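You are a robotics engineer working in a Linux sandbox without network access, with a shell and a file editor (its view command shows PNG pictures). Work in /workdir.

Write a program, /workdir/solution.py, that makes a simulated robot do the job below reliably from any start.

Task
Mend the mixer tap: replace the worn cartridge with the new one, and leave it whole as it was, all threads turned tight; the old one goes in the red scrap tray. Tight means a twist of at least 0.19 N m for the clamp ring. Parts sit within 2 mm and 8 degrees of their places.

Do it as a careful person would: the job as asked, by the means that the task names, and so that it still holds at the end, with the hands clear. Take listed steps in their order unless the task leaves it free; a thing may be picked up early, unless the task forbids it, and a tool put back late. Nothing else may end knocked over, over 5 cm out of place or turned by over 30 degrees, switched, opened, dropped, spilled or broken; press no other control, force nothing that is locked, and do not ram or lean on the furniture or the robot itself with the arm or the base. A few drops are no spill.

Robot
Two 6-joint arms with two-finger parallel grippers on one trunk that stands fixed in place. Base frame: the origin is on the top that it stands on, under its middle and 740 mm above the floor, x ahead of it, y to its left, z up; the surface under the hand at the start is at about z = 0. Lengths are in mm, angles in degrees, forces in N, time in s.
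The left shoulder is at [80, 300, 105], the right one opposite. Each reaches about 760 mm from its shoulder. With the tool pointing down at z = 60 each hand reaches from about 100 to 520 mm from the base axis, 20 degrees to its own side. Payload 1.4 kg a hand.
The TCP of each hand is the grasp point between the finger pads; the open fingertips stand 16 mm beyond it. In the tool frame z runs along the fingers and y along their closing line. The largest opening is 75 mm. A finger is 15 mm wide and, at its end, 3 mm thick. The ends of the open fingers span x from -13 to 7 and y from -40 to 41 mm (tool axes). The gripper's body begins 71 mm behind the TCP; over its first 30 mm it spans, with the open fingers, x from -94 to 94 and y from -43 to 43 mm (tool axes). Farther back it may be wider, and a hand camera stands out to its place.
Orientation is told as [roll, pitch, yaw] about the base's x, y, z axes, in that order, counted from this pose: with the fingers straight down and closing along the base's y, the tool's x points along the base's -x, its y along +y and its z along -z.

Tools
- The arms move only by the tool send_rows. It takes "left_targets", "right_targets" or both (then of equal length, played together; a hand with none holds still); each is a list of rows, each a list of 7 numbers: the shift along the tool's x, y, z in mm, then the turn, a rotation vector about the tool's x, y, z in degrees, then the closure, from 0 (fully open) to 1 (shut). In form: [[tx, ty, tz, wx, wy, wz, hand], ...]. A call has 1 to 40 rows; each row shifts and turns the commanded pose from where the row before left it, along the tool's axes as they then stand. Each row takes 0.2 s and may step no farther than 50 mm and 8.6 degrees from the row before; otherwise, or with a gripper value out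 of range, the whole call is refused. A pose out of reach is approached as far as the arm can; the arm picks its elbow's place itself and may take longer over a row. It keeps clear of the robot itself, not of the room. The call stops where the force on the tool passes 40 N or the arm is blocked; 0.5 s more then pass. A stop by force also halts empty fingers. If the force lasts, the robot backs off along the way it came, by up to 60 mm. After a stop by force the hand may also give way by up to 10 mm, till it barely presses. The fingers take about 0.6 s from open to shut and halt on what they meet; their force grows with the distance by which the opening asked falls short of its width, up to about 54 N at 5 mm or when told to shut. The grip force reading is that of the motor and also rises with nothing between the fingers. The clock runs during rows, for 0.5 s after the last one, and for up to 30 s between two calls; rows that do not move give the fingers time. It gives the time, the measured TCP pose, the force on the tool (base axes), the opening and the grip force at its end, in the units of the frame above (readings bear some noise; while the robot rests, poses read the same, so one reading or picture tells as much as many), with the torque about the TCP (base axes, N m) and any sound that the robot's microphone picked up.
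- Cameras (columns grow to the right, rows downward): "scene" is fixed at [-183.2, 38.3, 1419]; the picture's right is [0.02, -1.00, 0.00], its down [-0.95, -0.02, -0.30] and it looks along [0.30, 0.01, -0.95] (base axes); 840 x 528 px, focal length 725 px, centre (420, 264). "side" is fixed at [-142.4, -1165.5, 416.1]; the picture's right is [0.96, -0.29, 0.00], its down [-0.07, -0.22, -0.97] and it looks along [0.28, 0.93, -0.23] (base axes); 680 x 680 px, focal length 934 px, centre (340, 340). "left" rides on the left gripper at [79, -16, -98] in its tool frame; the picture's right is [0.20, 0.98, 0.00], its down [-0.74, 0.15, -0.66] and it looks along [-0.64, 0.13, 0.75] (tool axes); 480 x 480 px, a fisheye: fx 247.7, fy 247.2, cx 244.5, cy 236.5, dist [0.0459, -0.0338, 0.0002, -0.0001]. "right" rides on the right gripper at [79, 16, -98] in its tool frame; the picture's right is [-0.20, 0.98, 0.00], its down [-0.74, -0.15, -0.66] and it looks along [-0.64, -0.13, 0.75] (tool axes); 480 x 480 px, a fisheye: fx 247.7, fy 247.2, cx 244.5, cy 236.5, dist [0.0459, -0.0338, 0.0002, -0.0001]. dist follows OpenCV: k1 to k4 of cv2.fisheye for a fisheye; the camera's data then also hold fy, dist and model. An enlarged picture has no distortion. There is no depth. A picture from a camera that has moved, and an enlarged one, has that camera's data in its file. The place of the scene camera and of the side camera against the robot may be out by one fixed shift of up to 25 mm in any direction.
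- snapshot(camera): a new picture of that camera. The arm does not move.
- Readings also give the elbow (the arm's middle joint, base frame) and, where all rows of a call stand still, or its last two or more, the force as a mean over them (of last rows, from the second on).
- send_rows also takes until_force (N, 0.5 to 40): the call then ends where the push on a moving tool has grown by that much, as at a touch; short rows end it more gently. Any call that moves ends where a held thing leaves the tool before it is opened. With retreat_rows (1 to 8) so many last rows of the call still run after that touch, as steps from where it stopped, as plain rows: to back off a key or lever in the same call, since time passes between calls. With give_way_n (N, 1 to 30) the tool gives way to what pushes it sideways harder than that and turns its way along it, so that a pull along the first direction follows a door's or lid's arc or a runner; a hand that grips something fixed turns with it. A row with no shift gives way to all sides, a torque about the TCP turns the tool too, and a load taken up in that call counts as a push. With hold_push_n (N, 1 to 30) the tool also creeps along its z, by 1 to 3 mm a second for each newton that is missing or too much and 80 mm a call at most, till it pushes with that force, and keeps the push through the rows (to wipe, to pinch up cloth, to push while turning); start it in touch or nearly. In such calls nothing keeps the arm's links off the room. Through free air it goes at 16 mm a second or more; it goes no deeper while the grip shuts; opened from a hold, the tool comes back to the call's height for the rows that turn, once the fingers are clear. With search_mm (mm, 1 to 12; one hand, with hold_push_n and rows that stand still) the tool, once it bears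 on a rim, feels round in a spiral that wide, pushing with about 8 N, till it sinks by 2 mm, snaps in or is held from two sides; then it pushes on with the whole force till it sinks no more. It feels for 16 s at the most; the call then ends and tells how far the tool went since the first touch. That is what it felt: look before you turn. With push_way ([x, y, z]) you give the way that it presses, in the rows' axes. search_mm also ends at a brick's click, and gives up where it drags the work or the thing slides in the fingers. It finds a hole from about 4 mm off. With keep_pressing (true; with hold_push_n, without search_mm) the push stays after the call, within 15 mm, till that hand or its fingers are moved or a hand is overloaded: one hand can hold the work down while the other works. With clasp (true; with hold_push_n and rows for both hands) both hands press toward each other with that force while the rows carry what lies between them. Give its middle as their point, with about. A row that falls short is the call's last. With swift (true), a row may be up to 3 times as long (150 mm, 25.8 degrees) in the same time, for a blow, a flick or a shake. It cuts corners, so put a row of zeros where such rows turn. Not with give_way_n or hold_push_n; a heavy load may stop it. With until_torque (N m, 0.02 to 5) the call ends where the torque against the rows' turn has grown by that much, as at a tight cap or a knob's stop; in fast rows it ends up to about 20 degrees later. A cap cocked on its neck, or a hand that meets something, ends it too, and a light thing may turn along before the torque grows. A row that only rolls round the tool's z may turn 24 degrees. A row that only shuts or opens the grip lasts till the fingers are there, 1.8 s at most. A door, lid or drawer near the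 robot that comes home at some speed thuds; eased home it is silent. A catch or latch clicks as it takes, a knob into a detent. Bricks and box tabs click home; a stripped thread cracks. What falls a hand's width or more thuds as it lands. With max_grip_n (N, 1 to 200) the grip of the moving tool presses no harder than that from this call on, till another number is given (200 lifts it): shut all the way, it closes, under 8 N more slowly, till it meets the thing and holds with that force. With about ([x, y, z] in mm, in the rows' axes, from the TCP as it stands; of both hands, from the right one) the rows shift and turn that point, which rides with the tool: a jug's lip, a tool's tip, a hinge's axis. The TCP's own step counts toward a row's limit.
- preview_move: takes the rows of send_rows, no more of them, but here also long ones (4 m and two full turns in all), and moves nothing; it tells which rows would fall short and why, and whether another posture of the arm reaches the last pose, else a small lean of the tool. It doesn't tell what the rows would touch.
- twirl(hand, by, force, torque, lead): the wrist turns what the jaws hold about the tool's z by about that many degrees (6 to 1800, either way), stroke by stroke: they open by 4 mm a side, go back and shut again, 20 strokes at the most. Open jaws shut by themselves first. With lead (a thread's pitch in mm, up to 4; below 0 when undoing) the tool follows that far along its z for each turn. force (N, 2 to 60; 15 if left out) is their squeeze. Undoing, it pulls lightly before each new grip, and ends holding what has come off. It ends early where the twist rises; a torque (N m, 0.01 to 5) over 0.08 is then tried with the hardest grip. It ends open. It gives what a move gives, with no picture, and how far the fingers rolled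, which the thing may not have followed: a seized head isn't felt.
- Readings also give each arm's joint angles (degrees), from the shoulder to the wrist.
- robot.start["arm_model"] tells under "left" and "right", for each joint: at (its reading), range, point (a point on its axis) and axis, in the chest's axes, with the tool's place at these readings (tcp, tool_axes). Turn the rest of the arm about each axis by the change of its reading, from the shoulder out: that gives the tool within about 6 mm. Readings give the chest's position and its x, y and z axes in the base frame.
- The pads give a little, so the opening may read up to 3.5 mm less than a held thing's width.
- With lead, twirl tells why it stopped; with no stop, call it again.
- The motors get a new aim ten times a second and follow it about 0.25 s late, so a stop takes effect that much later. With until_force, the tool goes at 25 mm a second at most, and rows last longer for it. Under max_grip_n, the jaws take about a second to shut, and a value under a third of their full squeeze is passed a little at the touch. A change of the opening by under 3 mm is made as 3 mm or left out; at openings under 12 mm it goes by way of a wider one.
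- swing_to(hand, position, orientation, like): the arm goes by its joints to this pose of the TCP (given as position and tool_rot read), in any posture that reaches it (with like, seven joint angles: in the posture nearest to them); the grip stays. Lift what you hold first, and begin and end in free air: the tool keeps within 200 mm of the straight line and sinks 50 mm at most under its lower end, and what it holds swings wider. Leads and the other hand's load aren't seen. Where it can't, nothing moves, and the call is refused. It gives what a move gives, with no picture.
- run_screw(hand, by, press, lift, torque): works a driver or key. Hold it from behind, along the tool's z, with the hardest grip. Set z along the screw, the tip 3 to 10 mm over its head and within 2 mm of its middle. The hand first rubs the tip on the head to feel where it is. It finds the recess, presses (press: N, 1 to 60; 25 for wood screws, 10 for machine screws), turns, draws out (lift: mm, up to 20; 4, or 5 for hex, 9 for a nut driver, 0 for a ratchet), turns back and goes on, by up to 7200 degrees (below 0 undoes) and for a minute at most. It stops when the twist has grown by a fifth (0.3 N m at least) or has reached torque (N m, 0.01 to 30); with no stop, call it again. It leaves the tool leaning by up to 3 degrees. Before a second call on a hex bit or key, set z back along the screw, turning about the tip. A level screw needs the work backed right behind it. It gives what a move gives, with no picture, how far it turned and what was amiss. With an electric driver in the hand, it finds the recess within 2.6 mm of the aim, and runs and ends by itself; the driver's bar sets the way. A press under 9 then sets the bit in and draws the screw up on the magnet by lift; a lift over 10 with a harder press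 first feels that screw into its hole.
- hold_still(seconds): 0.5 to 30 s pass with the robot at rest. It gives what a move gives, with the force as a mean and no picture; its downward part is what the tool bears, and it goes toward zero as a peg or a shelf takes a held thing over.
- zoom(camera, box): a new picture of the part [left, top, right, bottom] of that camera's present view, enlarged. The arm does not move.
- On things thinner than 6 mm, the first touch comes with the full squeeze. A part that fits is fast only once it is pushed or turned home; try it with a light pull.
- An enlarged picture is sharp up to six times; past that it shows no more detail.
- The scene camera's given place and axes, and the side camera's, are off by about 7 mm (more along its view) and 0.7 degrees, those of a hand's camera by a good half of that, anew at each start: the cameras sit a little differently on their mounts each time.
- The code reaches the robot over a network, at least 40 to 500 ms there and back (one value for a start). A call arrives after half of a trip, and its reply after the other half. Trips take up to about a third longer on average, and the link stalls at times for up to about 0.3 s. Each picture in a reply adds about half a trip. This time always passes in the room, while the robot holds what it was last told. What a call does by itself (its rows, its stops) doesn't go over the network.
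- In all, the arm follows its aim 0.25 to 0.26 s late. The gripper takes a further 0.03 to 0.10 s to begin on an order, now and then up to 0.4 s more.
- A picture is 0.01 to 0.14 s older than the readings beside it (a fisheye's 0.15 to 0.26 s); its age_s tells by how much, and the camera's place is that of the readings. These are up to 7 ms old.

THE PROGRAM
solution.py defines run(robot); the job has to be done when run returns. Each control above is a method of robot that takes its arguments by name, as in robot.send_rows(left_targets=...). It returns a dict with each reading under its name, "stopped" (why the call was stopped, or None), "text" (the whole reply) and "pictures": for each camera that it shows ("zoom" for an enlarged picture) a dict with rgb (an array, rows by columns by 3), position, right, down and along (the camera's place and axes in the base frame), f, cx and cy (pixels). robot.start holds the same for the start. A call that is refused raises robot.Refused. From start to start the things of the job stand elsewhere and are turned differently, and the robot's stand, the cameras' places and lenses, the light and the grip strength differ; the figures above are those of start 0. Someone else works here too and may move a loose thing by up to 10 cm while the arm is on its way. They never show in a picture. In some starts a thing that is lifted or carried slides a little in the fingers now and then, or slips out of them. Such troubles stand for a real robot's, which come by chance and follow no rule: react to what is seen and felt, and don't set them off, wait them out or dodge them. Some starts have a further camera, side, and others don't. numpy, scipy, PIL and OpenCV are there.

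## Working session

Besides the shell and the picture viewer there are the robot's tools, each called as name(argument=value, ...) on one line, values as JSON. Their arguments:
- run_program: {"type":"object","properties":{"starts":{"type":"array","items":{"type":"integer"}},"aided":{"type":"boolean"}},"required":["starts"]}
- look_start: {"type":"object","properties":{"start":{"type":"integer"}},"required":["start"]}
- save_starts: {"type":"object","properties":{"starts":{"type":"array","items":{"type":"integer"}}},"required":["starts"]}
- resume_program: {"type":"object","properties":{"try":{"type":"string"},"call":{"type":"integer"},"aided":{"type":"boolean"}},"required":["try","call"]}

Start 0 reads:
clock: 0.0
left_position: [392.7, 295.7, 109.4]
left_tool_rot: [-0.4, 1.9, 0.2]
left_wrist_force: [-0.5, -0.2, -0.6]
left_wrist_torque: [-0.01, 0.0, -0.02]
left_grip_width: 75.0
left_grasp_force: 0.1
left_joint angles: [0.4, 25.2, 0.0, 77.5, 79.1, 89.5, 0.6]
left_elbow: [193.0, 299.0, 343.9]
right_position: [398.4, -295.4, 124.7]
right_tool_rot: [0.4, 0.5, -0.2]
right_wrist_force: [-0.2, 0.3, -0.3]
right_wrist_torque: [-0.02, 0.02, -0.04]
right_grip_width: 75.0
right_grasp_force: 0.1
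right_joint angles: [0.5, 25.3, 0.0, 73.7, 81.5, 89.6, 0.7]
right_elbow: [193.0, -299.0, 344.0]
chest position: [0.0, -0.0, 105.0]
chest axes: [[1.0, 0.0, 0.0], [0.0, 1.0, 0.0], [0.0, 0.0, 1.0]]
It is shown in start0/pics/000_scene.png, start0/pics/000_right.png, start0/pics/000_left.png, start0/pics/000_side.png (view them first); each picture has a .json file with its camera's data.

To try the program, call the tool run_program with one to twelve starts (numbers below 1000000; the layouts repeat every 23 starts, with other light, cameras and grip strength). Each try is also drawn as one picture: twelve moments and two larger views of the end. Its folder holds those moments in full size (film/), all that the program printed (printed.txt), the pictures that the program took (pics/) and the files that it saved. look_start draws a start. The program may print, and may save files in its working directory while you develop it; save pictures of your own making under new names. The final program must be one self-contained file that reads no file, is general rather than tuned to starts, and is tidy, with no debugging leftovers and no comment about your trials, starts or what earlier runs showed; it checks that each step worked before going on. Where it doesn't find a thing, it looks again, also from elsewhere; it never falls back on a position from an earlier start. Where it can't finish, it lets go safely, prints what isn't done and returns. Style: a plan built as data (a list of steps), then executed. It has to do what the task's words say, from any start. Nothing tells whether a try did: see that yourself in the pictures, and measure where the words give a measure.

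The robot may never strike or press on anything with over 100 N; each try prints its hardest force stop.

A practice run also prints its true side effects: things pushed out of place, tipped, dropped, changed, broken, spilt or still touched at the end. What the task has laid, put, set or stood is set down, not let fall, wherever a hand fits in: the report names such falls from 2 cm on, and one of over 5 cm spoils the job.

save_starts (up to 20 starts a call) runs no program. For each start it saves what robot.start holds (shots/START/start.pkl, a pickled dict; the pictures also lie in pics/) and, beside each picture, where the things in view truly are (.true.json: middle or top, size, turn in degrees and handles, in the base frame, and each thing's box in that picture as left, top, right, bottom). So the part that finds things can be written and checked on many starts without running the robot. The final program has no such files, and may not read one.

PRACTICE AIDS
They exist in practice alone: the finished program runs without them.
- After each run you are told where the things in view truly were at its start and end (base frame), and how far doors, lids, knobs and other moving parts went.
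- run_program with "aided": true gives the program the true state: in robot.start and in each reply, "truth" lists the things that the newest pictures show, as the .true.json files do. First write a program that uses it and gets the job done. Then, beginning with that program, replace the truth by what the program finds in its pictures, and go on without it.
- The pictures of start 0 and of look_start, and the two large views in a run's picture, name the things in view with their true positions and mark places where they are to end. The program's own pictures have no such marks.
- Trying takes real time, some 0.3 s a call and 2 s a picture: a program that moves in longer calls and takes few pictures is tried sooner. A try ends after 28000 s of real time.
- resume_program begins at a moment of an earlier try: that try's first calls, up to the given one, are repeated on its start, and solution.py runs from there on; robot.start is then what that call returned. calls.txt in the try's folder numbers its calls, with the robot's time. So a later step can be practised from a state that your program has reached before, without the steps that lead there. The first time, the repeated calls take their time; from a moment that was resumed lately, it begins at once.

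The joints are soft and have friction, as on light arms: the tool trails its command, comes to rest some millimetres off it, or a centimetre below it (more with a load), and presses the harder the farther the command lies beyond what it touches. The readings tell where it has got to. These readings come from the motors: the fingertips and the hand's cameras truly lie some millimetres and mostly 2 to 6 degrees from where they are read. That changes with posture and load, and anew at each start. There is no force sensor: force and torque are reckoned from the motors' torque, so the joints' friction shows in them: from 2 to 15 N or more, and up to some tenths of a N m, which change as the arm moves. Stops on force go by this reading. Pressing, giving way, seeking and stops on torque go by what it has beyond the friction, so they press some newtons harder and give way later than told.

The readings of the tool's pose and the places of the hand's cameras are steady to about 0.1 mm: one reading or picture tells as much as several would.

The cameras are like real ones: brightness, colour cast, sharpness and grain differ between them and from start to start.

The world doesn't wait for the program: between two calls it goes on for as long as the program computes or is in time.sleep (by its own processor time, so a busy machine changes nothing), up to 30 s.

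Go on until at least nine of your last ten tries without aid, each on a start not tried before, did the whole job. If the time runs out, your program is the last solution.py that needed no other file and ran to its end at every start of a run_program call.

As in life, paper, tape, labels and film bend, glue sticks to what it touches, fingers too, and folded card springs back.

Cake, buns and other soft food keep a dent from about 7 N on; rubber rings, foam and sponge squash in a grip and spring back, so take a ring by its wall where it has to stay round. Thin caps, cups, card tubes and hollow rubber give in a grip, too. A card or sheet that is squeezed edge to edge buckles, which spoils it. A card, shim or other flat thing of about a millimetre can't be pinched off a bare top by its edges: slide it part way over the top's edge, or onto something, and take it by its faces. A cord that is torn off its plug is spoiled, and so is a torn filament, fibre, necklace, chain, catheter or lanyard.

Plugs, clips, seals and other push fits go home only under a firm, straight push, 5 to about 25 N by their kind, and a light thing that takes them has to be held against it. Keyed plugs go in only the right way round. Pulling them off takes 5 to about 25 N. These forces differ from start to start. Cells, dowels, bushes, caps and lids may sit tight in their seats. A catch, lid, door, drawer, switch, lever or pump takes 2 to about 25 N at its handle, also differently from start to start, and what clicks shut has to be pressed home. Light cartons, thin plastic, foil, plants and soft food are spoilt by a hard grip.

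```bash
cd /workdir; ls -laR . | head -50; for f in start0/pics/*.json; do echo $f; cat $f; echo; done; nproc; free -g; python3 -V; pip list 2>/dev/null | head -50
```

```text
.:
total 16
drwxr-xr-x  4 agent agent 4096 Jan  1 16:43 .
drwxr-xr-x 22 root  root  4096 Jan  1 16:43 ..
drwxr-xr-x  2 agent agent 4096 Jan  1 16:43 pics
drwxr-xr-x  3 agent agent 4096 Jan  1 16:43 start0

./pics:
total 8
drwxr-xr-x 2 agent agent 4096 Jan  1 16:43 .
drwxr-xr-x 4 agent agent 4096 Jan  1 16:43 ..

./start0:
total 12
drwxr-xr-x 3 agent agent 4096 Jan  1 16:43 .
drwxr-xr-x 4 agent agent 4096 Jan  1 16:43 ..
drwxr-xr-x 2 agent agent 4096 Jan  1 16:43 pics

./start0/pics:
total 1996
drwxr-xr-x 2 agent agent   4096 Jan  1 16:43 .
drwxr-xr-x 3 agent agent   4096 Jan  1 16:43 ..
-rw-r--r-- 1 agent agent    272 Jan  1  1970 000_left.json
-rw-r--r-- 1 agent agent 313211 Jan  1  1970 000_left.png
-rw-r--r-- 1 agent agent    274 Jan  1  1970 000_right.json
-rw-r--r-- 1 agent agent 379841 Jan  1  1970 000_right.png
-rw-r--r-- 1 agent agent    194 Jan  1  1970 000_scene.json
-rw-r--r-- 1 agent agent 652143 Jan  1  1970 000_scene.png
-rw-r--r-- 1 agent agent    198 Jan  1  1970 000_side.json
-rw-r--r-- 1 agent agent 667609 Jan  1  1970 000_side.png
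start0/pics/000_left.json
{"position": [318.2, 279.6, 209.8], "right": [-0.206, 0.9785, -0.0013], "down": [0.7591, 0.1606, 0.6308], "along": [0.6176, 0.1289, -0.7759], "f": 247.7, "cx": 244.5, "cy": 236.5, "fy": 247.2, "dist": [0.0459, -0.0338, 0.0002, -0.0001], "model": "fisheye", "age_s": 0.183}
start0/pics/000_right.json
{"position": [320.1, -279.8, 223.3], "right": [0.2069, 0.9784, 0.0044], "down": [0.7431, -0.1601, 0.6498], "along": [0.6365, -0.1312, -0.7601], "f": 247.7, "cx": 244.5, "cy": 236.5, "fy": 247.2, "dist": [0.0459, -0.0338, 0.0002, -0.0001], "model": "fisheye", "age_s": 0.169}
start0/pics/000_scene.json
{"position": [-183.2, 38.3, 1419.0], "right": [0.0184, -0.9998, 0.0], "down": [-0.9539, -0.0175, -0.2997], "along": [0.2996, 0.0055, -0.954], "f": 725.3, "cx": 420.0, "cy": 264.0, "age_s": 0.07}
start0/pics/000_side.json
{"position": [-142.4, -1165.5, 416.1], "right": [0.9578, -0.2873, 0.0], "down": [-0.0668, -0.2228, -0.9726], "along": [0.2795, 0.9316, -0.2326], "f": 934.1, "cx": 340.0, "cy": 340.0, "age_s": 0.096}
2
               total        used        free      shared  buff/cache   available
Mem:               3           0           3           0           0           3
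Swap:              0           0           0
Python 3.13.15
```

View /workdir/start0/pics/000_scene.png

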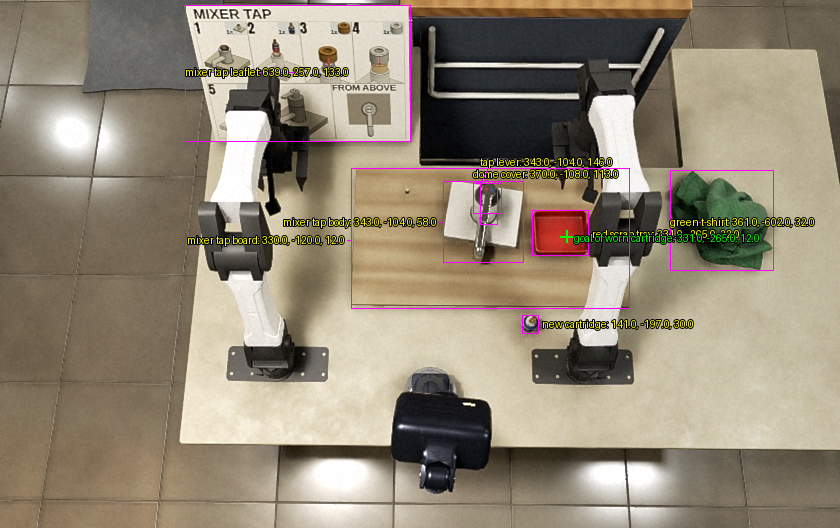

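View /workdir/start0/pics/000_right.png

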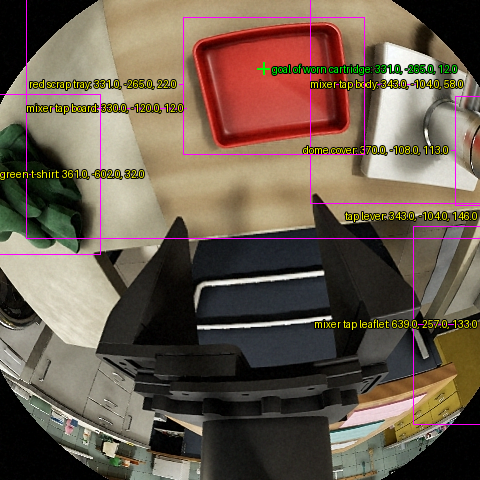

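View /workdir/start0/pics/000_left.png

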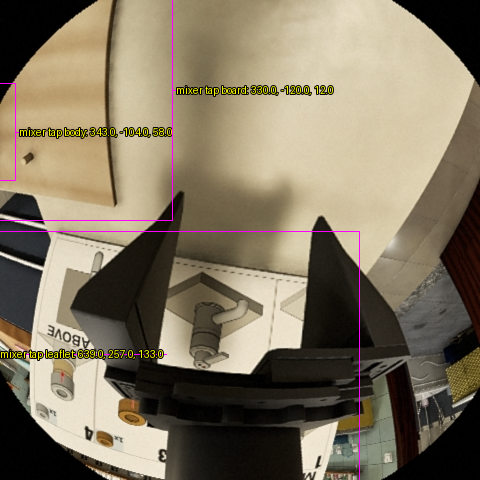

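View /workdir/start0/pics/000_side.png

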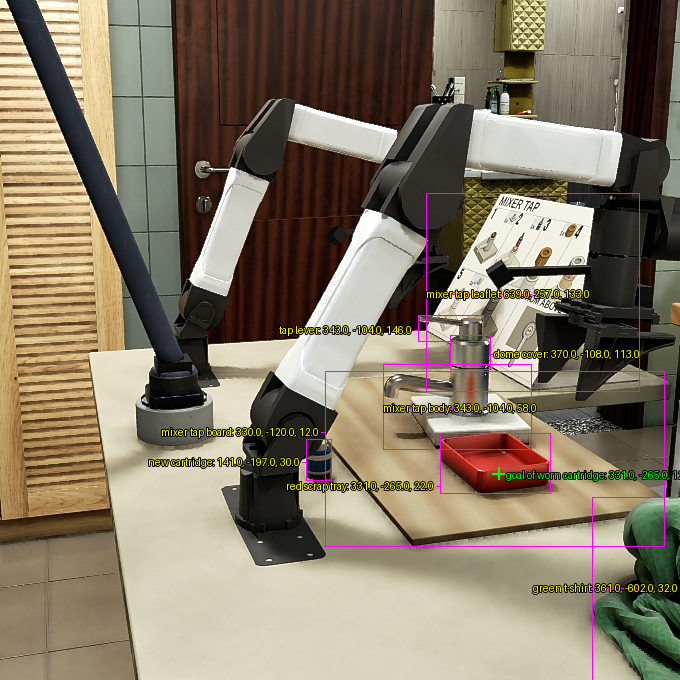

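save_starts(starts=[0,1,2,3,4,5,6,7,8,9,10,11])

```text
shots/0: start.pkl, pics/000_scene.true.json, pics/000_right.true.json, pics/000_left.true.json, pics/000_side.true.json
shots/1: start.pkl, pics/000_scene.true.json, pics/000_right.true.json, pics/000_left.true.json, pics/000_side.true.json
shots/2: start.pkl, pics/000_scene.true.json, pics/000_right.true.json, pics/000_left.true.json, pics/000_side.true.json
shots/3: start.pkl, pics/000_scene.true.json, pics/000_right.true.json, pics/000_left.true.json, pics/000_side.true.json
shots/4: start.pkl, pics/000_scene.true.json, pics/000_right.true.json, pics/000_left.true.json, pics/000_side.true.json
shots/5: start.pkl, pics/000_scene.true.json, pics/000_right.true.json, pics/000_left.true.json, pics/000_side.true.json
shots/6: start.pkl, pics/000_scene.true.json, pics/000_right.true.json, pics/000_left.true.json, pics/000_side.true.json
shots/7: start.pkl, pics/000_scene.true.json, pics/000_right.true.json, pics/000_left.true.json, pics/000_side.true.json
shots/8: start.pkl, pics/000_scene.true.json, pics/000_right.true.json, pics/000_left.true.json, pics/000_side.true.json
shots/9: start.pkl, pics/000_scene.true.json, pics/000_right.true.json, pics/000_left.true.json, pics/000_side.true.json
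shots/10: start.pkl, pics/000_scene.true.json, pics/000_right.true.json, pics/000_left.true.json, pics/000_side.true.json
shots/11: start.pkl, pics/000_scene.true.json, pics/000_right.true.json, pics/000_left.true.json, pics/000_side.true.json
```

```bash
cd /workdir; python3 -c "
import numpy, scipy, PIL, cv2
print(numpy.__version__, scipy.__version__, PIL.__version__, cv2.__version__)
"; python3 -c "import matplotlib; print(matplotlib.__version__)"; python3 -c "import sklearn"; python3 -c "import torch"; python3 -c "import numba"; which gcc g++ cc
```

```text
2.3.5 1.16.1 12.3.0 4.12.0Traceback (most recent call last):
  File "<string>", line 1, in <module>
    import matplotlib; print(matplotlib.__version__)
    ^^^^^^^^^^^^^^^^^
ModuleNotFoundError: No module named 'matplotlib'
Traceback (most recent call last):
  File "<string>", line 1, in <module>
    import sklearn
ModuleNotFoundError: No module named 'sklearn'
Traceback (most recent call last):
  File "<string>", line 1, in <module>
    import torch
ModuleNotFoundError: No module named 'torch'
Traceback (most recent call last):
  File "<string>", line 1, in <module>
    import numba
ModuleNotFoundError: No module named 'numba'
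which: no gcc in (/usr/local/sbin:/usr/local/bin:/usr/sbin:/usr/bin:/sbin:/bin)
which: no g++ in (/usr/local/sbin:/usr/local/bin:/usr/sbin:/usr/bin:/sbin:/bin)
which: no cc in (/usr/local/sbin:/usr/local/bin:/usr/sbin:/usr/bin:/sbin:/bin)
```

save_starts(starts=[12,13,14,15,16,17,18,19,20,21,22])

```text
shots/12: start.pkl, pics/000_scene.true.json, pics/000_right.true.json, pics/000_left.true.json, pics/000_side.true.json
shots/13: start.pkl, pics/000_scene.true.json, pics/000_right.true.json, pics/000_left.true.json, pics/000_side.true.json
shots/14: start.pkl, pics/000_scene.true.json, pics/000_right.true.json, pics/000_left.true.json, pics/000_side.true.json
shots/15: start.pkl, pics/000_scene.true.json, pics/000_right.true.json, pics/000_left.true.json, pics/000_side.true.json
shots/16: start.pkl, pics/000_scene.true.json, pics/000_right.true.json, pics/000_left.true.json, pics/000_side.true.json
shots/17: start.pkl, pics/000_scene.true.json, pics/000_right.true.json, pics/000_left.true.json, pics/000_side.true.json
shots/18: start.pkl, pics/000_scene.true.json, pics/000_right.true.json, pics/000_left.true.json, pics/000_side.true.json
shots/19: start.pkl, pics/000_scene.true.json, pics/000_right.true.json, pics/000_left.true.json, pics/000_side.true.json
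shots/20: start.pkl, pics/000_scene.true.json, pics/000_right.true.json, pics/000_left.true.json, pics/000_side.true.json
shots/21: start.pkl, pics/000_scene.true.json, pics/000_right.true.json, pics/000_left.true.json, pics/000_side.true.json
shots/22: start.pkl, pics/000_scene.true.json, pics/000_right.true.json, pics/000_left.true.json, pics/000_side.true.json
```

```bash
cd /workdir; ls -R shots/0; cat shots/0/pics/000_scene.true.json; echo; python3 -c "
import pickle
s=pickle.load(open('shots/0/start.pkl','rb'))
for k,v in s.items():
    if k=='pictures':
        for c,p in v.items(): print(c,{a:(b if a!='rgb' else b.shape) for a,b in p.items()})
    else: print(k,':',v)
"
```

```text
shots/0:
pics
start.pkl

shots/0/pics:
000_left.json
000_left.png
000_left.true.json
000_right.json
000_right.png
000_right.true.json
000_scene.json
000_scene.png
000_scene.true.json
000_side.json
000_side.png
000_side.true.json
{"time_s": 0.0, "things": [{"name": "mixer tap body", "centre": [343.0, -104.0, 58.0], "size": [150.0, 179.0, 100.0], "yaw": -99.0, "tilt": 0, "foot_top_z": [8.0, 108.0], "box": [443, 181, 523, 262]}, {"name": "new cartridge", "centre": [141.0, -197.0, 30.0], "size": [29.0, 29.0, 60.0], "yaw": 145.0, "tilt": 0, "foot_top_z": [0.0, 60.0], "box": [522, 315, 538, 333]}, {"name": "dome cover", "centre": [370.0, -108.0, 113.0], "size": [51.0, 51.0, 33.0], "yaw": -99.0, "tilt": 0, "foot_top_z": [96.0, 129.0], "box": [473, 183, 501, 213]}, {"name": "tap lever", "centre": [343.0, -104.0, 146.0], "size": [30.0, 85.0, 31.0], "yaw": -99.0, "tilt": 0, "foot_top_z": [130.0, 161.0], "box": [480, 183, 497, 224]}, {"name": "scrap", "top": [331.0, -265.0, 12.0], "size": [104.0, 84.0], "yaw": 91.0}, {"name": "red scrap tray", "centre": [331.0, -265.0, 22.0], "size": [110.0, 90.0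, 28.0], "yaw": 91.0, "tilt": 0, "foot_top_z": [8.0, 36.0], "box": [532, 210, 588, 255]}, {"name": "mixer tap board", "centre": [330.0, -120.0, 12.0], "size": [560.0, 300.0, 23.0], "yaw": -90.0, "tilt": 0, "foot_top_z": [0.0, 23.0], "box": [351, 168, 629, 308]}, {"name": "mixer tap leaflet", "centre": [639.0, 257.0, 133.0], "size": [420.0, 193.0, 265.0], "yaw": -90.0, "tilt": 0, "foot_top_z": [0.0, 265.0], "box": [185, 5, 410, 141]}, {"name": "green t-shirt", "centre": [361.0, -602.0, 32.0], "corners": [[405.0, -503.0, 2.0], [261.0, -673.0, 4.0], [310.0, -703.0, 4.0], [478.0, -555.0, 8.0]], "top_z": 111.0, "own_corners": [[365.0, -681.0, 1.0], [357.0, -609.0, 1.0], [459.0, -553.0, 1.0], [284.0, -657.0, 1.0]], "lies_open": 0.2, "neck": [383.0, -518.0, 5.0], "box": [670, 170, 773, 270]}]}
stopped : None
text : clock: 0.0
left_position: [392.7, 295.7, 109.4]
left_tool_rot: [-0.4, 1.9, 0.2]
left_wrist_force: [-0.5, -0.2, -0.6]
left_wrist_torque: [-0.01, 0.0, -0.02]
left_grip_width: 75.0
left_grasp_force: 0.1
left_joint angles: [0.4, 25.2, 0.0, 77.5, 79.1, 89.5, 0.6]
left_elbow: [193.0, 299.0, 343.9]
right_position: [398.4, -295.4, 124.7]
right_tool_rot: [0.4, 0.5, -0.2]
right_wrist_force: [-0.2, 0.3, -0.3]
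right_wrist_torque: [-0.02, 0.02, -0.04]
right_grip_width: 75.0
right_grasp_force: 0.1
right_joint angles: [0.5, 25.3, 0.0, 73.7, 81.5, 89.6, 0.7]
right_elbow: [193.0, -299.0, 344.0]
chest position: [0.0, -0.0, 105.0]
chest axes: [[1.0, 0.0, 0.0], [0.0, 1.0, 0.0], [0.0, 0.0, 1.0]]
clock : 0.0
left_position : [392.7, 295.7, 109.4]
left_tool_rot : [-0.4, 1.9, 0.2]
left_wrist_force : [-0.5, -0.2, -0.6]
left_wrist_torque : [-0.01, 0.0, -0.02]
left_grip_width : 75.0
left_grasp_force : 0.1
left_joint angles : [0.4, 25.2, 0.0, 77.5, 79.1, 89.5, 0.6]
left_elbow : [193.0, 299.0, 343.9]
right_position : [398.4, -295.4, 124.7]
right_tool_rot : [0.4, 0.5, -0.2]
right_wrist_force : [-0.2, 0.3, -0.3]
right_wrist_torque : [-0.02, 0.02, -0.04]
right_grip_width : 75.0
right_grasp_force : 0.1
right_joint angles : [0.5, 25.3, 0.0, 73.7, 81.5, 89.6, 0.7]
right_elbow : [193.0, -299.0, 344.0]
chest position : [0.0, -0.0, 105.0]
chest axes : [[1.0, 0.0, 0.0], [0.0, 1.0, 0.0], [0.0, 0.0, 1.0]]
scene {'position': array([-183.2,   38.3, 1419. ]), 'right': array([ 0.0184, -0.9998,  0.    ]), 'down': array([-0.9539, -0.0175, -0.2997]), 'along': array([ 0.2996,  0.0055, -0.954 ]), 'f': 725.3, 'cx': 420.0, 'cy': 264.0, 'age_s': 0.07, 'rgb': (528, 840, 3)}
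right {'position': array([ 320.1, -279.8,  223.3]), 'right': array([0.2069, 0.9784, 0.0044]), 'down': array([ 0.7431, -0.1601,  0.6498]), 'along': array([ 0.6365, -0.1312, -0.7601]), 'f': 247.7, 'cx': 244.5, 'cy': 236.5, 'fy': 247.2, 'dist': array([ 0.0459, -0.0338,  0.0002, -0.0001]), 'model': 'fisheye', 'age_s': 0.169, 'rgb': (480, 480, 3)}
left {'position': array([318.2, 279.6, 209.8]), 'right': array([-0.206 ,  0.9785, -0.0013]), 'down': array([0.7591, 0.1606, 0.6308]), 'along': array([ 0.6176,  0.1289, -0.7759]), 'f': 247.7, 'cx': 244.5, 'cy': 236.5, 'fy': 247.2, 'dist': array([ 0.0459, -0.0338,  0.0002, -0.0001]), 'model': 'fisheye', 'age_s': 0.183, 'rgb': (480, 480, 3)}
side {'position': array([ -142.4, -1165.5,   416.1]), 'right': array([ 0.9578, -0.2873,  0.    ]), 'down': array([-0.0668, -0.2228, -0.9726]), 'along': array([ 0.2795,  0.9316, -0.2326]), 'f': 934.1, 'cx': 340.0, 'cy': 340.0, 'age_s': 0.096, 'rgb': (680, 680, 3)}
arm_model : {'left': {'at': [0.43, 25.25, 0.0, 77.54, 79.1, 89.54, 0.63], 'range': [[-148.0, 173.0], [-88.0, 118.0], [0.0, 0.0], [2.0, 175.0], [-88.0, 88.0], [2.0, 178.0], [-118.0, 118.0]], 'point': [[60.0, 300.0, -40.9], [80.0, 299.8, 0.0], [80.0, 299.8, 0.0], [192.6, 299.0, 238.8], [444.8, 297.1, 243.1], [481.8, 296.8, 167.8], [441.2, 296.9, 133.9]], 'axis': [[0.0, 0.0, -1.0], [0.0075, 1.0, 0.0], [0.0, 0.0, 0.0], [0.0075, 1.0, 0.0], [0.0075, 1.0, 0.0], [0.9994, -0.0075, -0.033], [0.033, 0.0078, 0.9994]], 'slides': [False, False, False, False, False, False, False], 'tcp': [392.9, 295.7, 4.4], 'tool_axes': [[-0.9994, -0.0036, 0.0331], [-0.0038, 1.0, -0.0077], [-0.033, -0.0078, -0.9994]]}, 'right': {'at': [0.51, 25.33, 0.0, 73.67, 81.48, 89.61, 0.69], 'range': [[-148.0, 173.0], [-88.0, 118.0], [0.0, 0.0], [2.0, 175.0], [-88.0, 88.0], [2.0,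 178.0], [-118.0, 118.0]], 'point': [[60.0, -300.0, -40.9], [80.0, -299.8, 0.0], [80.0, -299.8, 0.0], [192.9, -298.8, 238.7], [444.3, -296.5, 259.6], [483.2, -296.2, 185.3], [443.4, -296.3, 150.3]], 'axis': [[0.0, 0.0, 1.0], [-0.0089, 1.0, 0.0], [0.0, 0.0, 0.0], [-0.0089, 1.0, 0.0], [-0.0089, 1.0, 0.0], [-0.9999, -0.0089, 0.0083], [-0.0083, 0.0068, -0.9999]], 'slides': [False, False, False, False, False, False, False], 'tcp': [398.3, -295.3, 19.7], 'tool_axes': [[-1.0, 0.003, 0.0084], [0.0031, 1.0, 0.0067], [-0.0083, 0.0068, -0.9999]]}}
```

```bash
cd /workdir; python3 -c "
import pickle,json
for i in range(23):
    s=pickle.load(open(f'shots/{i}/start.pkl','rb'))
    t=json.load(open(f'shots/{i}/pics/000_scene.true.json'))
    print('---',i,list(s['pictures']),s['left_position'],s['right_position'],s['chest position'], s['pictures']['scene']['position'], s['pictures']['scene']['f'],s['pictures']['scene']['rgb'].shape)
    for th in t['things']:
        if th['name']=='scrap': continue
        print('   ',th['name'],th.get('centre'),th.get('size'),th.get('yaw'),th.get('foot_top_z'))
"
```

```text
--- 0 ['scene', 'right', 'left', 'side'] [392.7, 295.7, 109.4] [398.4, -295.4, 124.7] [0.0, -0.0, 105.0] [-183.2   38.3 1419. ] 725.3 (528, 840, 3)
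    mixer tap body [343.0, -104.0, 58.0] [150.0, 179.0, 100.0] -99.0 [8.0, 108.0]
    new cartridge [141.0, -197.0, 30.0] [29.0, 29.0, 60.0] 145.0 [0.0, 60.0]
    dome cover [370.0, -108.0, 113.0] [51.0, 51.0, 33.0] -99.0 [96.0, 129.0]
    tap lever [343.0, -104.0, 146.0] [30.0, 85.0, 31.0] -99.0 [130.0, 161.0]
    red scrap tray [331.0, -265.0, 22.0] [110.0, 90.0, 28.0] 91.0 [8.0, 36.0]
    mixer tap board [330.0, -120.0, 12.0] [560.0, 300.0, 23.0] -90.0 [0.0, 23.0]
    mixer tap leaflet [639.0, 257.0, 133.0] [420.0, 193.0, 265.0] -90.0 [0.0, 265.0]
    green t-shirt [361.0, -602.0, 32.0] None None None
--- 1 ['scene', 'right', 'left', 'side'] [395.1, 295.2, 113.3] [397.1, -296.0, 119.3] [-0.0, 0.1, 105.1] [ 409.7   62.2 1088.8] 424.7 (528, 840, 3)
    mixer tap body [288.0, -99.0, 58.0] [150.0, 179.0, 100.0] -113.0 [8.0, 108.0]
    new cartridge [250.0, -369.0, 38.0] [29.0, 29.0, 60.0] 150.0 [8.0, 68.0]
    dome cover [313.0, -110.0, 113.0] [51.0, 51.0, 33.0] -113.0 [96.0, 129.0]
    tap lever [288.0, -99.0, 146.0] [30.0, 85.0, 31.0] -113.0 [130.0, 161.0]
    red scrap tray [332.0, -273.0, 22.0] [110.0, 90.0, 28.0] 170.0 [8.0, 36.0]
    mixer tap board [337.0, -162.0, 12.0] [560.0, 300.0, 23.0] -90.0 [0.0, 23.0]
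    mixer tap leaflet [613.0, 204.0, 133.0] [420.0, 193.0, 265.0] -92.0 [0.0, 265.0]
    green t-shirt [361.0, -652.0, 32.0] None None None
--- 2 ['scene', 'right', 'left', 'side'] [395.4, 295.5, 112.4] [399.1, -294.6, 119.1] [0.2, 0.2, 104.9] [ 159.  -286.7 1081.6] 559.7 (528, 840, 3)
    mixer tap body [238.0, -155.0, 58.0] [150.0, 179.0, 100.0] -96.0 [8.0, 108.0]
    new cartridge [379.0, -219.0, 38.0] [29.0, 29.0, 60.0] -122.0 [8.0, 68.0]
    dome cover [265.0, -158.0, 113.0] [51.0, 51.0, 33.0] -96.0 [96.0, 129.0]
    tap lever [238.0, -155.0, 146.0] [30.0, 85.0, 31.0] -96.0 [130.0, 161.0]
    red scrap tray [343.0, -403.0, 22.0] [110.0, 90.0, 28.0] -94.0 [8.0, 36.0]
    mixer tap board [316.0, -206.0, 12.0] [560.0, 300.0, 23.0] -94.0 [0.0, 23.0]
    mixer tap leaflet [636.0, 152.0, 133.0] [420.0, 193.0, 265.0] -91.0 [0.0, 265.0]
    green t-shirt [361.0, -702.0, 32.0] None None None
--- 3 ['scene', 'right', 'left', 'side'] [396.3, 294.9, 113.0] [397.9, -295.5, 119.3] [0.1, -0.2, 105.0] [ 319.9  242.3 1044.1] 651.1 (528, 840, 3)
    mixer tap body [234.0, -146.0, 58.0] [150.0, 179.0, 100.0] -60.0 [8.0, 108.0]
    new cartridge [260.0, -344.0, 38.0] [29.0, 29.0, 60.0] 84.0 [8.0, 68.0]
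    dome cover [257.0, -132.0, 113.0] [51.0, 51.0, 33.0] -60.0 [96.0, 129.0]
    tap lever [234.0, -146.0, 146.0] [30.0, 85.0, 31.0] -60.0 [130.0, 161.0]
    red scrap tray [371.0, -378.0, 22.0] [110.0, 90.0, 28.0] -83.0 [8.0, 36.0]
    mixer tap board [309.0, -189.0, 12.0] [560.0, 300.0, 23.0] -83.0 [0.0, 23.0]
    mixer tap leaflet [607.0, 167.0, 133.0] [420.0, 193.0, 265.0] -89.0 [0.0, 265.0]
    green t-shirt [361.0, -702.0, 32.0] None None None
--- 4 ['scene', 'right', 'left', 'side'] [397.2, 295.9, 112.7] [398.1, -295.4, 119.4] [-0.1, 0.1, 105.2] [  68.5  156.4 1122.3] 725.3 (528, 840, 3)
    mixer tap body [293.0, -97.0, 58.0] [150.0, 179.0, 100.0] -95.0 [8.0, 108.0]
    new cartridge [155.0, -119.0, 30.0] [29.0, 29.0, 60.0] -138.0 [0.0, 60.0]
    dome cover [320.0, -100.0, 113.0] [51.0, 51.0, 33.0] -95.0 [96.0, 129.0]
    tap lever [293.0, -97.0, 146.0] [30.0, 85.0, 31.0] -95.0 [130.0, 161.0]
    red scrap tray [322.0, -288.0, 22.0] [110.0, 90.0, 28.0] 48.0 [8.0, 36.0]
    mixer tap board [338.0, -143.0, 12.0] [560.0, 300.0, 23.0] -90.0 [0.0, 23.0]
    mixer tap leaflet [624.0, 261.0, 133.0] [420.0, 193.0, 265.0] -92.0 [0.0, 265.0]
    green t-shirt [361.0, -602.0, 32.0] None None None
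    water purifier board [310.0, -30.0, -168.0] [860.0, 330.0, 24.0] -90.0 [-180.0, -156.0]
    cotton buds box [205.0, 228.0, -276.0] [72.0, 46.0, 32.0] 90.0 [-292.0, -260.0]
--- 5 ['scene', 'right', 'left', 'side'] [396.9, 295.2, 128.4] [396.1, -294.9, 122.3] [-0.2, -0.1, 104.9] [-122.8  -38.5 1498.9] 725.3 (528, 840, 3)
    mixer tap body [334.0, 290.0, 58.0] [150.0, 179.0, 100.0] -85.0 [8.0, 108.0]
    new cartridge [183.0, 144.0, 38.0] [29.0, 29.0, 60.0] -45.0 [8.0, 68.0]
    dome cover [361.0, 292.0, 113.0] [51.0, 51.0, 33.0] -85.0 [96.0, 129.0]
    tap lever [334.0, 290.0, 146.0] [30.0, 85.0, 31.0] -85.0 [130.0, 161.0]
    green t-shirt [361.0, -302.0, 32.0] None None None
    mixer tap board [302.0, 220.0, 12.0] [560.0, 300.0, 23.0] -92.0 [0.0, 23.0]
    red scrap tray [226.0, 26.0, 22.0] [110.0, 90.0, 28.0] -144.0 [8.0, 36.0]
    mixer tap leaflet [638.0, 563.0, 133.0] [420.0, 193.0, 265.0] -86.0 [0.0, 265.0]
--- 6 ['scene', 'right', 'left', 'side'] [397.8, 295.3, 113.0] [397.4, -295.9, 119.2] [0.1, 0.0, 105.1] [  91.3  177.4 1079.3] 711.8 (528, 840, 3)
    mixer tap body [277.0, -82.0, 58.0] [150.0, 179.0, 100.0] -92.0 [8.0, 108.0]
    new cartridge [283.0, -274.0, 38.0] [29.0, 29.0, 60.0] 109.0 [8.0, 68.0]
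    dome cover [305.0, -83.0, 113.0] [51.0, 51.0, 33.0] -92.0 [96.0, 129.0]
    tap lever [277.0, -82.0, 146.0] [30.0, 85.0, 31.0] -92.0 [130.0, 161.0]
    red scrap tray [368.0, -332.0, 22.0] [110.0, 90.0, 28.0] -89.0 [8.0, 36.0]
    mixer tap board [324.0, -137.0, 12.0] [560.0, 300.0, 23.0] -89.0 [0.0, 23.0]
    mixer tap leaflet [626.0, 265.0, 133.0] [420.0, 193.0, 265.0] -89.0 [0.0, 265.0]
    green t-shirt [361.0, -602.0, 32.0] None None None
--- 7 ['scene', 'right', 'left', 'side'] [396.0, 294.9, 113.2] [397.5, -294.8, 119.1] [-0.0, 0.0, 105.0] [ 330.4  262.  1037.7] 700.2 (528, 840, 3)
    mixer tap body [322.0, -148.0, 58.0] [150.0, 179.0, 100.0] -92.0 [8.0, 108.0]
    new cartridge [249.0, -277.0, 38.0] [29.0, 29.0, 60.0] 145.0 [8.0, 68.0]
    dome cover [350.0, -149.0, 113.0] [51.0, 51.0, 33.0] -92.0 [96.0, 129.0]
    tap lever [322.0, -148.0, 146.0] [30.0, 85.0, 31.0] -92.0 [130.0, 161.0]
    red scrap tray [349.0, -368.0, 22.0] [110.0, 90.0, 28.0] -87.0 [8.0, 36.0]
    mixer tap board [298.0, -175.0, 12.0] [560.0, 300.0, 23.0] -87.0 [0.0, 23.0]
    mixer tap leaflet [634.0, 157.0, 133.0] [420.0, 193.0, 265.0] -89.0 [0.0, 265.0]
    green t-shirt [361.0, -702.0, 32.0] None None None
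--- 8 ['scene', 'right', 'left', 'side'] [398.0, 295.3, 118.8] [398.8, -295.6, 119.0] [0.1, 0.1, 105.1] [ -20.2  231.9 1046.8] 684.8 (528, 840, 3)
    mixer tap body [293.0, -163.0, 58.0] [150.0, 179.0, 100.0] -86.0 [8.0, 108.0]
    new cartridge [262.0, -312.0, 38.0] [29.0, 29.0, 60.0] 149.0 [8.0, 68.0]
    dome cover [321.0, -161.0, 113.0] [51.0, 51.0, 33.0] -86.0 [96.0, 129.0]
    tap lever [293.0, -163.0, 146.0] [30.0, 85.0, 31.0] -86.0 [130.0, 161.0]
    red scrap tray [370.0, -344.0, 22.0] [110.0, 90.0, 28.0] -87.0 [8.0, 36.0]
    mixer tap board [321.0, -151.0, 12.0] [560.0, 300.0, 23.0] -87.0 [0.0, 23.0]
    mixer tap leaflet [612.0, 267.0, 133.0] [420.0, 193.0, 265.0] -88.0 [0.0, 265.0]
    green t-shirt [361.0, -602.0, 32.0] None None None
    water purifier board [310.0, -30.0, -168.0] [860.0, 330.0, 24.0] -90.0 [-180.0, -156.0]
    cotton buds box [205.0, 228.0, -276.0] [72.0, 46.0, 32.0] 90.0 [-292.0, -260.0]
--- 9 ['scene', 'right', 'left', 'side'] [397.5, 295.1, 119.0] [397.3, -295.1, 119.4] [0.0, -0.1, 105.0] [ 528.5 -249.5 1077.8] 685.3 (528, 840, 3)
    mixer tap body [286.0, -169.0, 58.0] [150.0, 179.0, 100.0] -54.0 [8.0, 108.0]
    new cartridge [231.0, -398.0, 38.0] [29.0, 29.0, 60.0] 27.0 [8.0, 68.0]
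    dome cover [308.0, -152.0, 113.0] [51.0, 51.0, 33.0] -54.0 [96.0, 129.0]
    tap lever [286.0, -169.0, 146.0] [30.0, 85.0, 31.0] -54.0 [130.0, 161.0]
    red scrap tray [334.0, -408.0, 22.0] [110.0, 90.0, 28.0] -91.0 [8.0, 36.0]
    mixer tap board [299.0, -212.0, 12.0] [560.0, 300.0, 23.0] -91.0 [0.0, 23.0]
    mixer tap leaflet [650.0, 159.0, 133.0] [420.0, 193.0, 265.0] -93.0 [0.0, 265.0]
    green t-shirt [361.0, -702.0, 32.0] None None None
--- 10 ['scene', 'right', 'left', 'side'] [397.6, 294.8, 114.6] [397.2, -295.6, 120.6] [-0.0, 0.0, 105.1] [ 449.4 -276.5 1084.4] 725.3 (528, 840, 3)
    mixer tap body [291.0, -182.0, 58.0] [150.0, 179.0, 100.0] -56.0 [8.0, 108.0]
    new cartridge [226.0, -429.0, 38.0] [29.0, 29.0, 60.0] 4.0 [8.0, 68.0]
    dome cover [314.0, -167.0, 113.0] [51.0, 51.0, 33.0] -56.0 [96.0, 129.0]
    tap lever [291.0, -182.0, 146.0] [30.0, 85.0, 31.0] -56.0 [130.0, 161.0]
    red scrap tray [352.0, -405.0, 22.0] [110.0, 90.0, 28.0] -91.0 [8.0, 36.0]
    mixer tap board [314.0, -210.0, 12.0] [560.0, 300.0, 23.0] -91.0 [0.0, 23.0]
    mixer tap leaflet [629.0, 159.0, 133.0] [420.0, 193.0, 265.0] -95.0 [0.0, 265.0]
    green t-shirt [361.0, -702.0, 32.0] None None None
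--- 11 ['scene', 'right', 'left', 'side'] [298.0, 244.0, 126.2] [397.3, -295.7, 119.1] [0.0, 0.0, 105.0] [ 121.2 -449.1 1089.5] 577.8 (528, 840, 3)
    mixer tap body [326.0, -168.0, 58.0] [150.0, 179.0, 100.0] -35.0 [8.0, 108.0]
    new cartridge [454.0, -422.0, 38.0] [29.0, 29.0, 60.0] 30.0 [8.0, 68.0]
    dome cover [342.0, -146.0, 113.0] [51.0, 51.0, 33.0] -35.0 [96.0, 129.0]
    tap lever [326.0, -168.0, 146.0] [30.0, 85.0, 31.0] -35.0 [130.0, 161.0]
    red scrap tray [482.0, -314.0, 22.0] [110.0, 90.0, 28.0] -130.0 [8.0, 36.0]
    mixer tap leaflet [354.0, 371.0, 133.0] [420.0, 193.0, 265.0] -48.0 [0.0, 265.0]
    mixer tap board [413.0, -180.0, 12.0] [560.0, 300.0, 23.0] -46.0 [0.0, 23.0]
    water purifier board [311.0, -85.0, -168.0] [860.0, 330.0, 24.0] -45.0 [-180.0, -156.0]
    green t-shirt [751.0, -453.0, 32.0] None None None
--- 12 ['scene', 'right', 'left', 'side'] [396.9, 295.0, 112.3] [397.0, -295.1, 119.3] [0.1, -0.0, 104.8] [  57.1   91.1 1110.3] 725.3 (528, 840, 3)
    mixer tap body [250.0, -122.0, 58.0] [150.0, 179.0, 100.0] -76.0 [8.0, 108.0]
    new cartridge [266.0, -271.0, 38.0] [29.0, 29.0, 60.0] 100.0 [8.0, 68.0]
    dome cover [276.0, -116.0, 113.0] [51.0, 51.0, 33.0] -76.0 [96.0, 129.0]
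    tap lever [250.0, -122.0, 146.0] [30.0, 85.0, 31.0] -76.0 [130.0, 161.0]
    red scrap tray [347.0, -364.0, 22.0] [110.0, 90.0, 28.0] -93.0 [8.0, 36.0]
    mixer tap board [317.0, -167.0, 12.0] [560.0, 300.0, 23.0] -93.0 [0.0, 23.0]
    mixer tap leaflet [657.0, 262.0, 133.0] [420.0, 193.0, 265.0] -91.0 [0.0, 265.0]
    green t-shirt [361.0, -602.0, 32.0] None None None
    water purifier board [310.0, -30.0, -168.0] [860.0, 330.0, 24.0] -90.0 [-180.0, -156.0]
--- 13 ['scene', 'right', 'left', 'side'] [392.7, 295.2, 122.2] [307.8, -297.2, 127.3] [-0.0, -0.1, 105.0] [ 329.5  245.1 1075.6] 611.6 (528, 840, 3)
    mixer tap body [350.0, -232.0, 58.0] [150.0, 179.0, 100.0] -105.0 [8.0, 108.0]
    new cartridge [200.0, -441.0, 38.0] [29.0, 29.0, 60.0] 103.0 [8.0, 68.0]
    dome cover [377.0, -239.0, 113.0] [51.0, 51.0, 33.0] -105.0 [96.0, 129.0]
    tap lever [350.0, -232.0, 146.0] [30.0, 85.0, 31.0] -105.0 [130.0, 161.0]
    mixer tap board [328.0, -243.0, 12.0] [560.0, 300.0, 23.0] -87.0 [0.0, 23.0]
    red scrap tray [377.0, -436.0, 22.0] [110.0, 90.0, 28.0] -87.0 [8.0, 36.0]
    mixer tap leaflet [634.0, 168.0, 133.0] [420.0, 193.0, 265.0] -88.0 [0.0, 265.0]
    green t-shirt [361.0, -702.0, 32.0] None None None
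    brown carton left top flap [235.0, -230.0, -284.0] None None None
    brown carton front top flap [231.0, -195.0, -290.0] None None None
--- 14 ['scene', 'right', 'left', 'side'] [393.5, 294.9, 113.7] [397.2, -295.6, 118.9] [-0.1, 0.0, 105.0] [ 508.   164.8 1057.1] 436.6 (528, 840, 3)
    mixer tap body [280.0, -112.0, 58.0] [150.0, 179.0, 100.0] -121.0 [8.0, 108.0]
    new cartridge [377.0, -257.0, 38.0] [29.0, 29.0, 60.0] -74.0 [8.0, 68.0]
    dome cover [303.0, -126.0, 113.0] [51.0, 51.0, 33.0] -121.0 [96.0, 129.0]
    tap lever [280.0, -112.0, 146.0] [30.0, 85.0, 31.0] -121.0 [130.0, 161.0]
    mixer tap board [333.0, -196.0, 12.0] [560.0, 300.0, 23.0] -89.0 [0.0, 23.0]
    red scrap tray [261.0, -417.0, 22.0] [110.0, 90.0, 28.0] 14.0 [8.0, 36.0]
    mixer tap leaflet [636.0, 165.0, 133.0] [420.0, 193.0, 265.0] -90.0 [0.0, 265.0]
    green t-shirt [361.0, -702.0, 32.0] None None None
--- 15 ['scene', 'right', 'left', 'side'] [395.3, 295.3, 112.6] [398.2, -295.2, 118.8] [-0.1, -0.1, 105.2] [ 184.   118.2 1093.6] 725.3 (528, 840, 3)
    mixer tap body [325.0, -110.0, 58.0] [150.0, 179.0, 100.0] -73.0 [8.0, 108.0]
    new cartridge [263.0, -264.0, 38.0] [29.0, 29.0, 60.0] 3.0 [8.0, 68.0]
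    dome cover [351.0, -102.0, 113.0] [51.0, 51.0, 33.0] -73.0 [96.0, 129.0]
    tap lever [325.0, -110.0, 146.0] [30.0, 85.0, 31.0] -73.0 [130.0, 161.0]
    red scrap tray [362.0, -323.0, 22.0] [110.0, 90.0, 28.0] -93.0 [8.0, 36.0]
    mixer tap board [332.0, -127.0, 12.0] [560.0, 300.0, 23.0] -93.0 [0.0, 23.0]
    mixer tap leaflet [630.0, 213.0, 133.0] [420.0, 193.0, 265.0] -94.0 [0.0, 265.0]
    green t-shirt [361.0, -652.0, 32.0] None None None
--- 16 ['scene', 'right', 'left', 'side'] [297.6, 243.0, 135.9] [396.5, -295.6, 126.5] [0.0, -0.1, 105.2] [ 138.4 -243.9 1097.5] 607.5 (528, 840, 3)
    mixer tap body [302.0, -81.0, 58.0] [150.0, 179.0, 100.0] -21.0 [8.0, 108.0]
    new cartridge [435.0, -189.0, 38.0] [29.0, 29.0, 60.0] -18.0 [8.0, 68.0]
    dome cover [312.0, -55.0, 113.0] [51.0, 51.0, 33.0] -21.0 [96.0, 129.0]
    tap lever [302.0, -81.0, 146.0] [30.0, 85.0, 31.0] -21.0 [130.0, 161.0]
    mixer tap leaflet [354.0, 364.0, 133.0] [420.0, 193.0, 265.0] -46.0 [0.0, 265.0]
    red scrap tray [298.0, -319.0, 19.0] [110.0, 90.0, 28.0] 40.0 [0.0, 39.0]
    mixer tap board [373.0, -138.0, 12.0] [560.0, 300.0, 23.0] -48.0 [0.0, 23.0]
    water purifier board [311.0, -85.0, -168.0] [860.0, 330.0, 24.0] -45.0 [-180.0, -156.0]
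    green t-shirt [751.0, -453.0, 32.0] None None None
--- 17 ['scene', 'right', 'left', 'side'] [395.6, 295.2, 112.8] [397.1, -295.1, 119.2] [-0.1, 0.0, 104.9] [ 149.   118.4 1094.5] 725.3 (528, 840, 3)
    mixer tap body [292.0, -89.0, 58.0] [150.0, 179.0, 100.0] -84.0 [8.0, 108.0]
    new cartridge [200.0, -349.0, 38.0] [29.0, 29.0, 60.0] -113.0 [8.0, 68.0]
    dome cover [319.0, -86.0, 113.0] [51.0, 51.0, 33.0] -84.0 [96.0, 129.0]
    tap lever [292.0, -89.0, 146.0] [30.0, 85.0, 31.0] -84.0 [130.0, 161.0]
    red scrap tray [331.0, -373.0, 22.0] [110.0, 90.0, 28.0] -90.0 [8.0, 36.0]
    mixer tap board [292.0, -177.0, 12.0] [560.0, 300.0, 23.0] -90.0 [0.0, 23.0]
    mixer tap leaflet [619.0, 157.0, 133.0] [420.0, 193.0, 265.0] -92.0 [0.0, 265.0]
    green t-shirt [361.0, -702.0, 32.0] None None None
--- 18 ['scene', 'right', 'left', 'side'] [396.8, 295.4, 112.3] [397.0, -295.1, 119.1] [0.2, -0.1, 105.1] [-194.3  147.6 1422.7] 725.3 (528, 840, 3)
    mixer tap body [247.0, -138.0, 58.0] [150.0, 179.0, 100.0] -88.0 [8.0, 108.0]
    new cartridge [364.0, -263.0, 38.0] [29.0, 29.0, 60.0] -110.0 [8.0, 68.0]
    dome cover [275.0, -137.0, 113.0] [51.0, 51.0, 33.0] -88.0 [96.0, 129.0]
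    tap lever [247.0, -138.0, 146.0] [30.0, 85.0, 31.0] -88.0 [130.0, 161.0]
    mixer tap board [311.0, -210.0, 12.0] [560.0, 300.0, 23.0] -91.0 [0.0, 23.0]
    red scrap tray [204.0, -432.0, 22.0] [110.0, 90.0, 28.0] 158.0 [8.0, 36.0]
    mixer tap leaflet [651.0, 217.0, 133.0] [420.0, 193.0, 265.0] -90.0 [0.0, 265.0]
    green t-shirt [361.0, -652.0, 32.0] None None None
--- 19 ['scene', 'right', 'left', 'side'] [392.1, 296.5, 114.0] [396.9, -295.5, 119.2] [0.1, 0.4, 105.3] [  44.1   59.6 1136.9] 557.7 (528, 840, 3)
    mixer tap body [324.0, -114.0, 58.0] [150.0, 179.0, 100.0] -68.0 [8.0, 108.0]
    new cartridge [115.0, -155.0, 30.0] [29.0, 29.0, 60.0] 33.0 [0.0, 60.0]
    dome cover [350.0, -104.0, 113.0] [51.0, 51.0, 33.0] -68.0 [96.0, 129.0]
    tap lever [325.0, -114.0, 146.0] [30.0, 85.0, 31.0] -68.0 [130.0, 161.0]
    red scrap tray [370.0, -315.0, 22.0] [110.0, 90.0, 28.0] -90.0 [8.0, 36.0]
    mixer tap board [330.0, -120.0, 12.0] [560.0, 300.0, 23.0] -90.0 [0.0, 23.0]
    mixer tap leaflet [625.0, 253.0, 133.0] [420.0, 193.0, 265.0] -89.0 [0.0, 265.0]
    green t-shirt [361.0, -602.0, 32.0] None None None
--- 20 ['scene', 'right', 'left', 'side'] [397.9, 294.6, 111.7] [397.7, -295.6, 118.9] [0.1, -0.1, 105.0] [  39.1 -290.4 1093.1] 509.5 (528, 840, 3)
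    mixer tap body [245.0, -172.0, 58.0] [150.0, 179.0, 100.0] -114.0 [8.0, 108.0]
    new cartridge [178.0, -388.0, 38.0] [29.0, 29.0, 60.0] -162.0 [8.0, 68.0]
    dome cover [270.0, -183.0, 113.0] [51.0, 51.0, 33.0] -114.0 [96.0, 129.0]
    tap lever [245.0, -172.0, 146.0] [30.0, 85.0, 31.0] -114.0 [130.0, 161.0]
    mixer tap board [320.0, -207.0, 12.0] [560.0, 300.0, 23.0] -98.0 [0.0, 23.0]
    red scrap tray [331.0, -406.0, 22.0] [110.0, 90.0, 28.0] -98.0 [8.0, 36.0]
    mixer tap leaflet [635.0, 155.0, 133.0] [420.0, 193.0, 265.0] -90.0 [0.0, 265.0]
    green t-shirt [361.0, -702.0, 32.0] None None None
--- 21 ['scene', 'right', 'left', 'side'] [394.1, 295.6, 113.5] [397.4, -295.9, 119.2] [0.2, 0.0, 105.1] [  77.    12.3 1094.6] 725.3 (528, 840, 3)
    mixer tap body [269.0, -124.0, 58.0] [150.0, 179.0, 100.0] -76.0 [8.0, 108.0]
    new cartridge [265.0, -301.0, 38.0] [29.0, 29.0, 60.0] -18.0 [8.0, 68.0]
    dome cover [296.0, -117.0, 113.0] [51.0, 51.0, 33.0] -76.0 [96.0, 129.0]
    tap lever [269.0, -124.0, 146.0] [30.0, 85.0, 31.0] -76.0 [130.0, 161.0]
    red scrap tray [362.0, -341.0, 22.0] [110.0, 90.0, 28.0] -89.0 [8.0, 36.0]
    mixer tap board [319.0, -147.0, 12.0] [560.0, 300.0, 23.0] -89.0 [0.0, 23.0]
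    mixer tap leaflet [656.0, 213.0, 133.0] [420.0, 193.0, 265.0] -94.0 [0.0, 265.0]
    green t-shirt [361.0, -652.0, 32.0] None None None
--- 22 ['scene', 'right', 'left', 'side'] [398.2, 294.9, 103.7] [393.7, -295.3, 123.7] [-0.2, 0.1, 105.0] [ 206.9  171.2 1065.8] 702.7 (528, 840, 3)
    mixer tap body [280.0, -106.0, 58.0] [150.0, 179.0, 100.0] -105.0 [8.0, 108.0]
    new cartridge [290.0, -327.0, 38.0] [29.0, 29.0, 60.0] 131.0 [8.0, 68.0]
    dome cover [307.0, -112.0, 113.0] [51.0, 51.0, 33.0] -105.0 [96.0, 129.0]
    tap lever [280.0, -106.0, 146.0] [30.0, 85.0, 31.0] -105.0 [130.0, 161.0]
    red scrap tray [370.0, -346.0, 22.0] [110.0, 90.0, 28.0] -89.0 [8.0, 36.0]
    mixer tap board [325.0, -152.0, 12.0] [560.0, 300.0, 23.0] -89.0 [0.0, 23.0]
    mixer tap leaflet [638.0, 212.0, 133.0] [420.0, 193.0, 265.0] -85.0 [0.0, 265.0]
    green t-shirt [361.0, -652.0, 32.0] None None None
    water purifier board [310.0, -80.0, -168.0] [860.0, 330.0, 24.0] -90.0 [-180.0, -156.0]
    scent sachets box [305.0, 182.0, -277.0] [64.0, 48.0, 30.0] 90.0 [-292.0, -262.0]
    red tape gun [308.0, -407.0, -263.0] [307.0, 125.0, 58.0] 178.0 [-292.0, -234.0]
    brown carton left wall [320.0, -180.0, -284.0] None None None
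    cotton buds box [205.0, 178.0, -276.0] [72.0, 46.0, 32.0] 90.0 [-292.0, -260.0]
```

```bash
cd /workdir; mkdir -p v; python3 -c "
import pickle,cv2,numpy as np
for k,rng in enumerate([range(0,6),range(6,12),range(12,18),range(18,23)]):
    ims=[]
    for i in rng:
        s=pickle.load(open(f'shots/{i}/start.pkl','rb'))
        im=s['pictures']['scene']['rgb'][:,:,::-1].copy()
        im=cv2.resize(im,(840,528))
        cv2.putText(im,str(i),(10,500),0,1,(0,255,255),2)
        ims.append(im)
    while len(ims)<6: ims.append(ims[0]*0)
    cv2.imwrite(f'v/scenes{k}.png',np.vstack([np.hstack(ims[j:j+2]) for j in (0,2,4)]))
"
```

```text
(no output)
```

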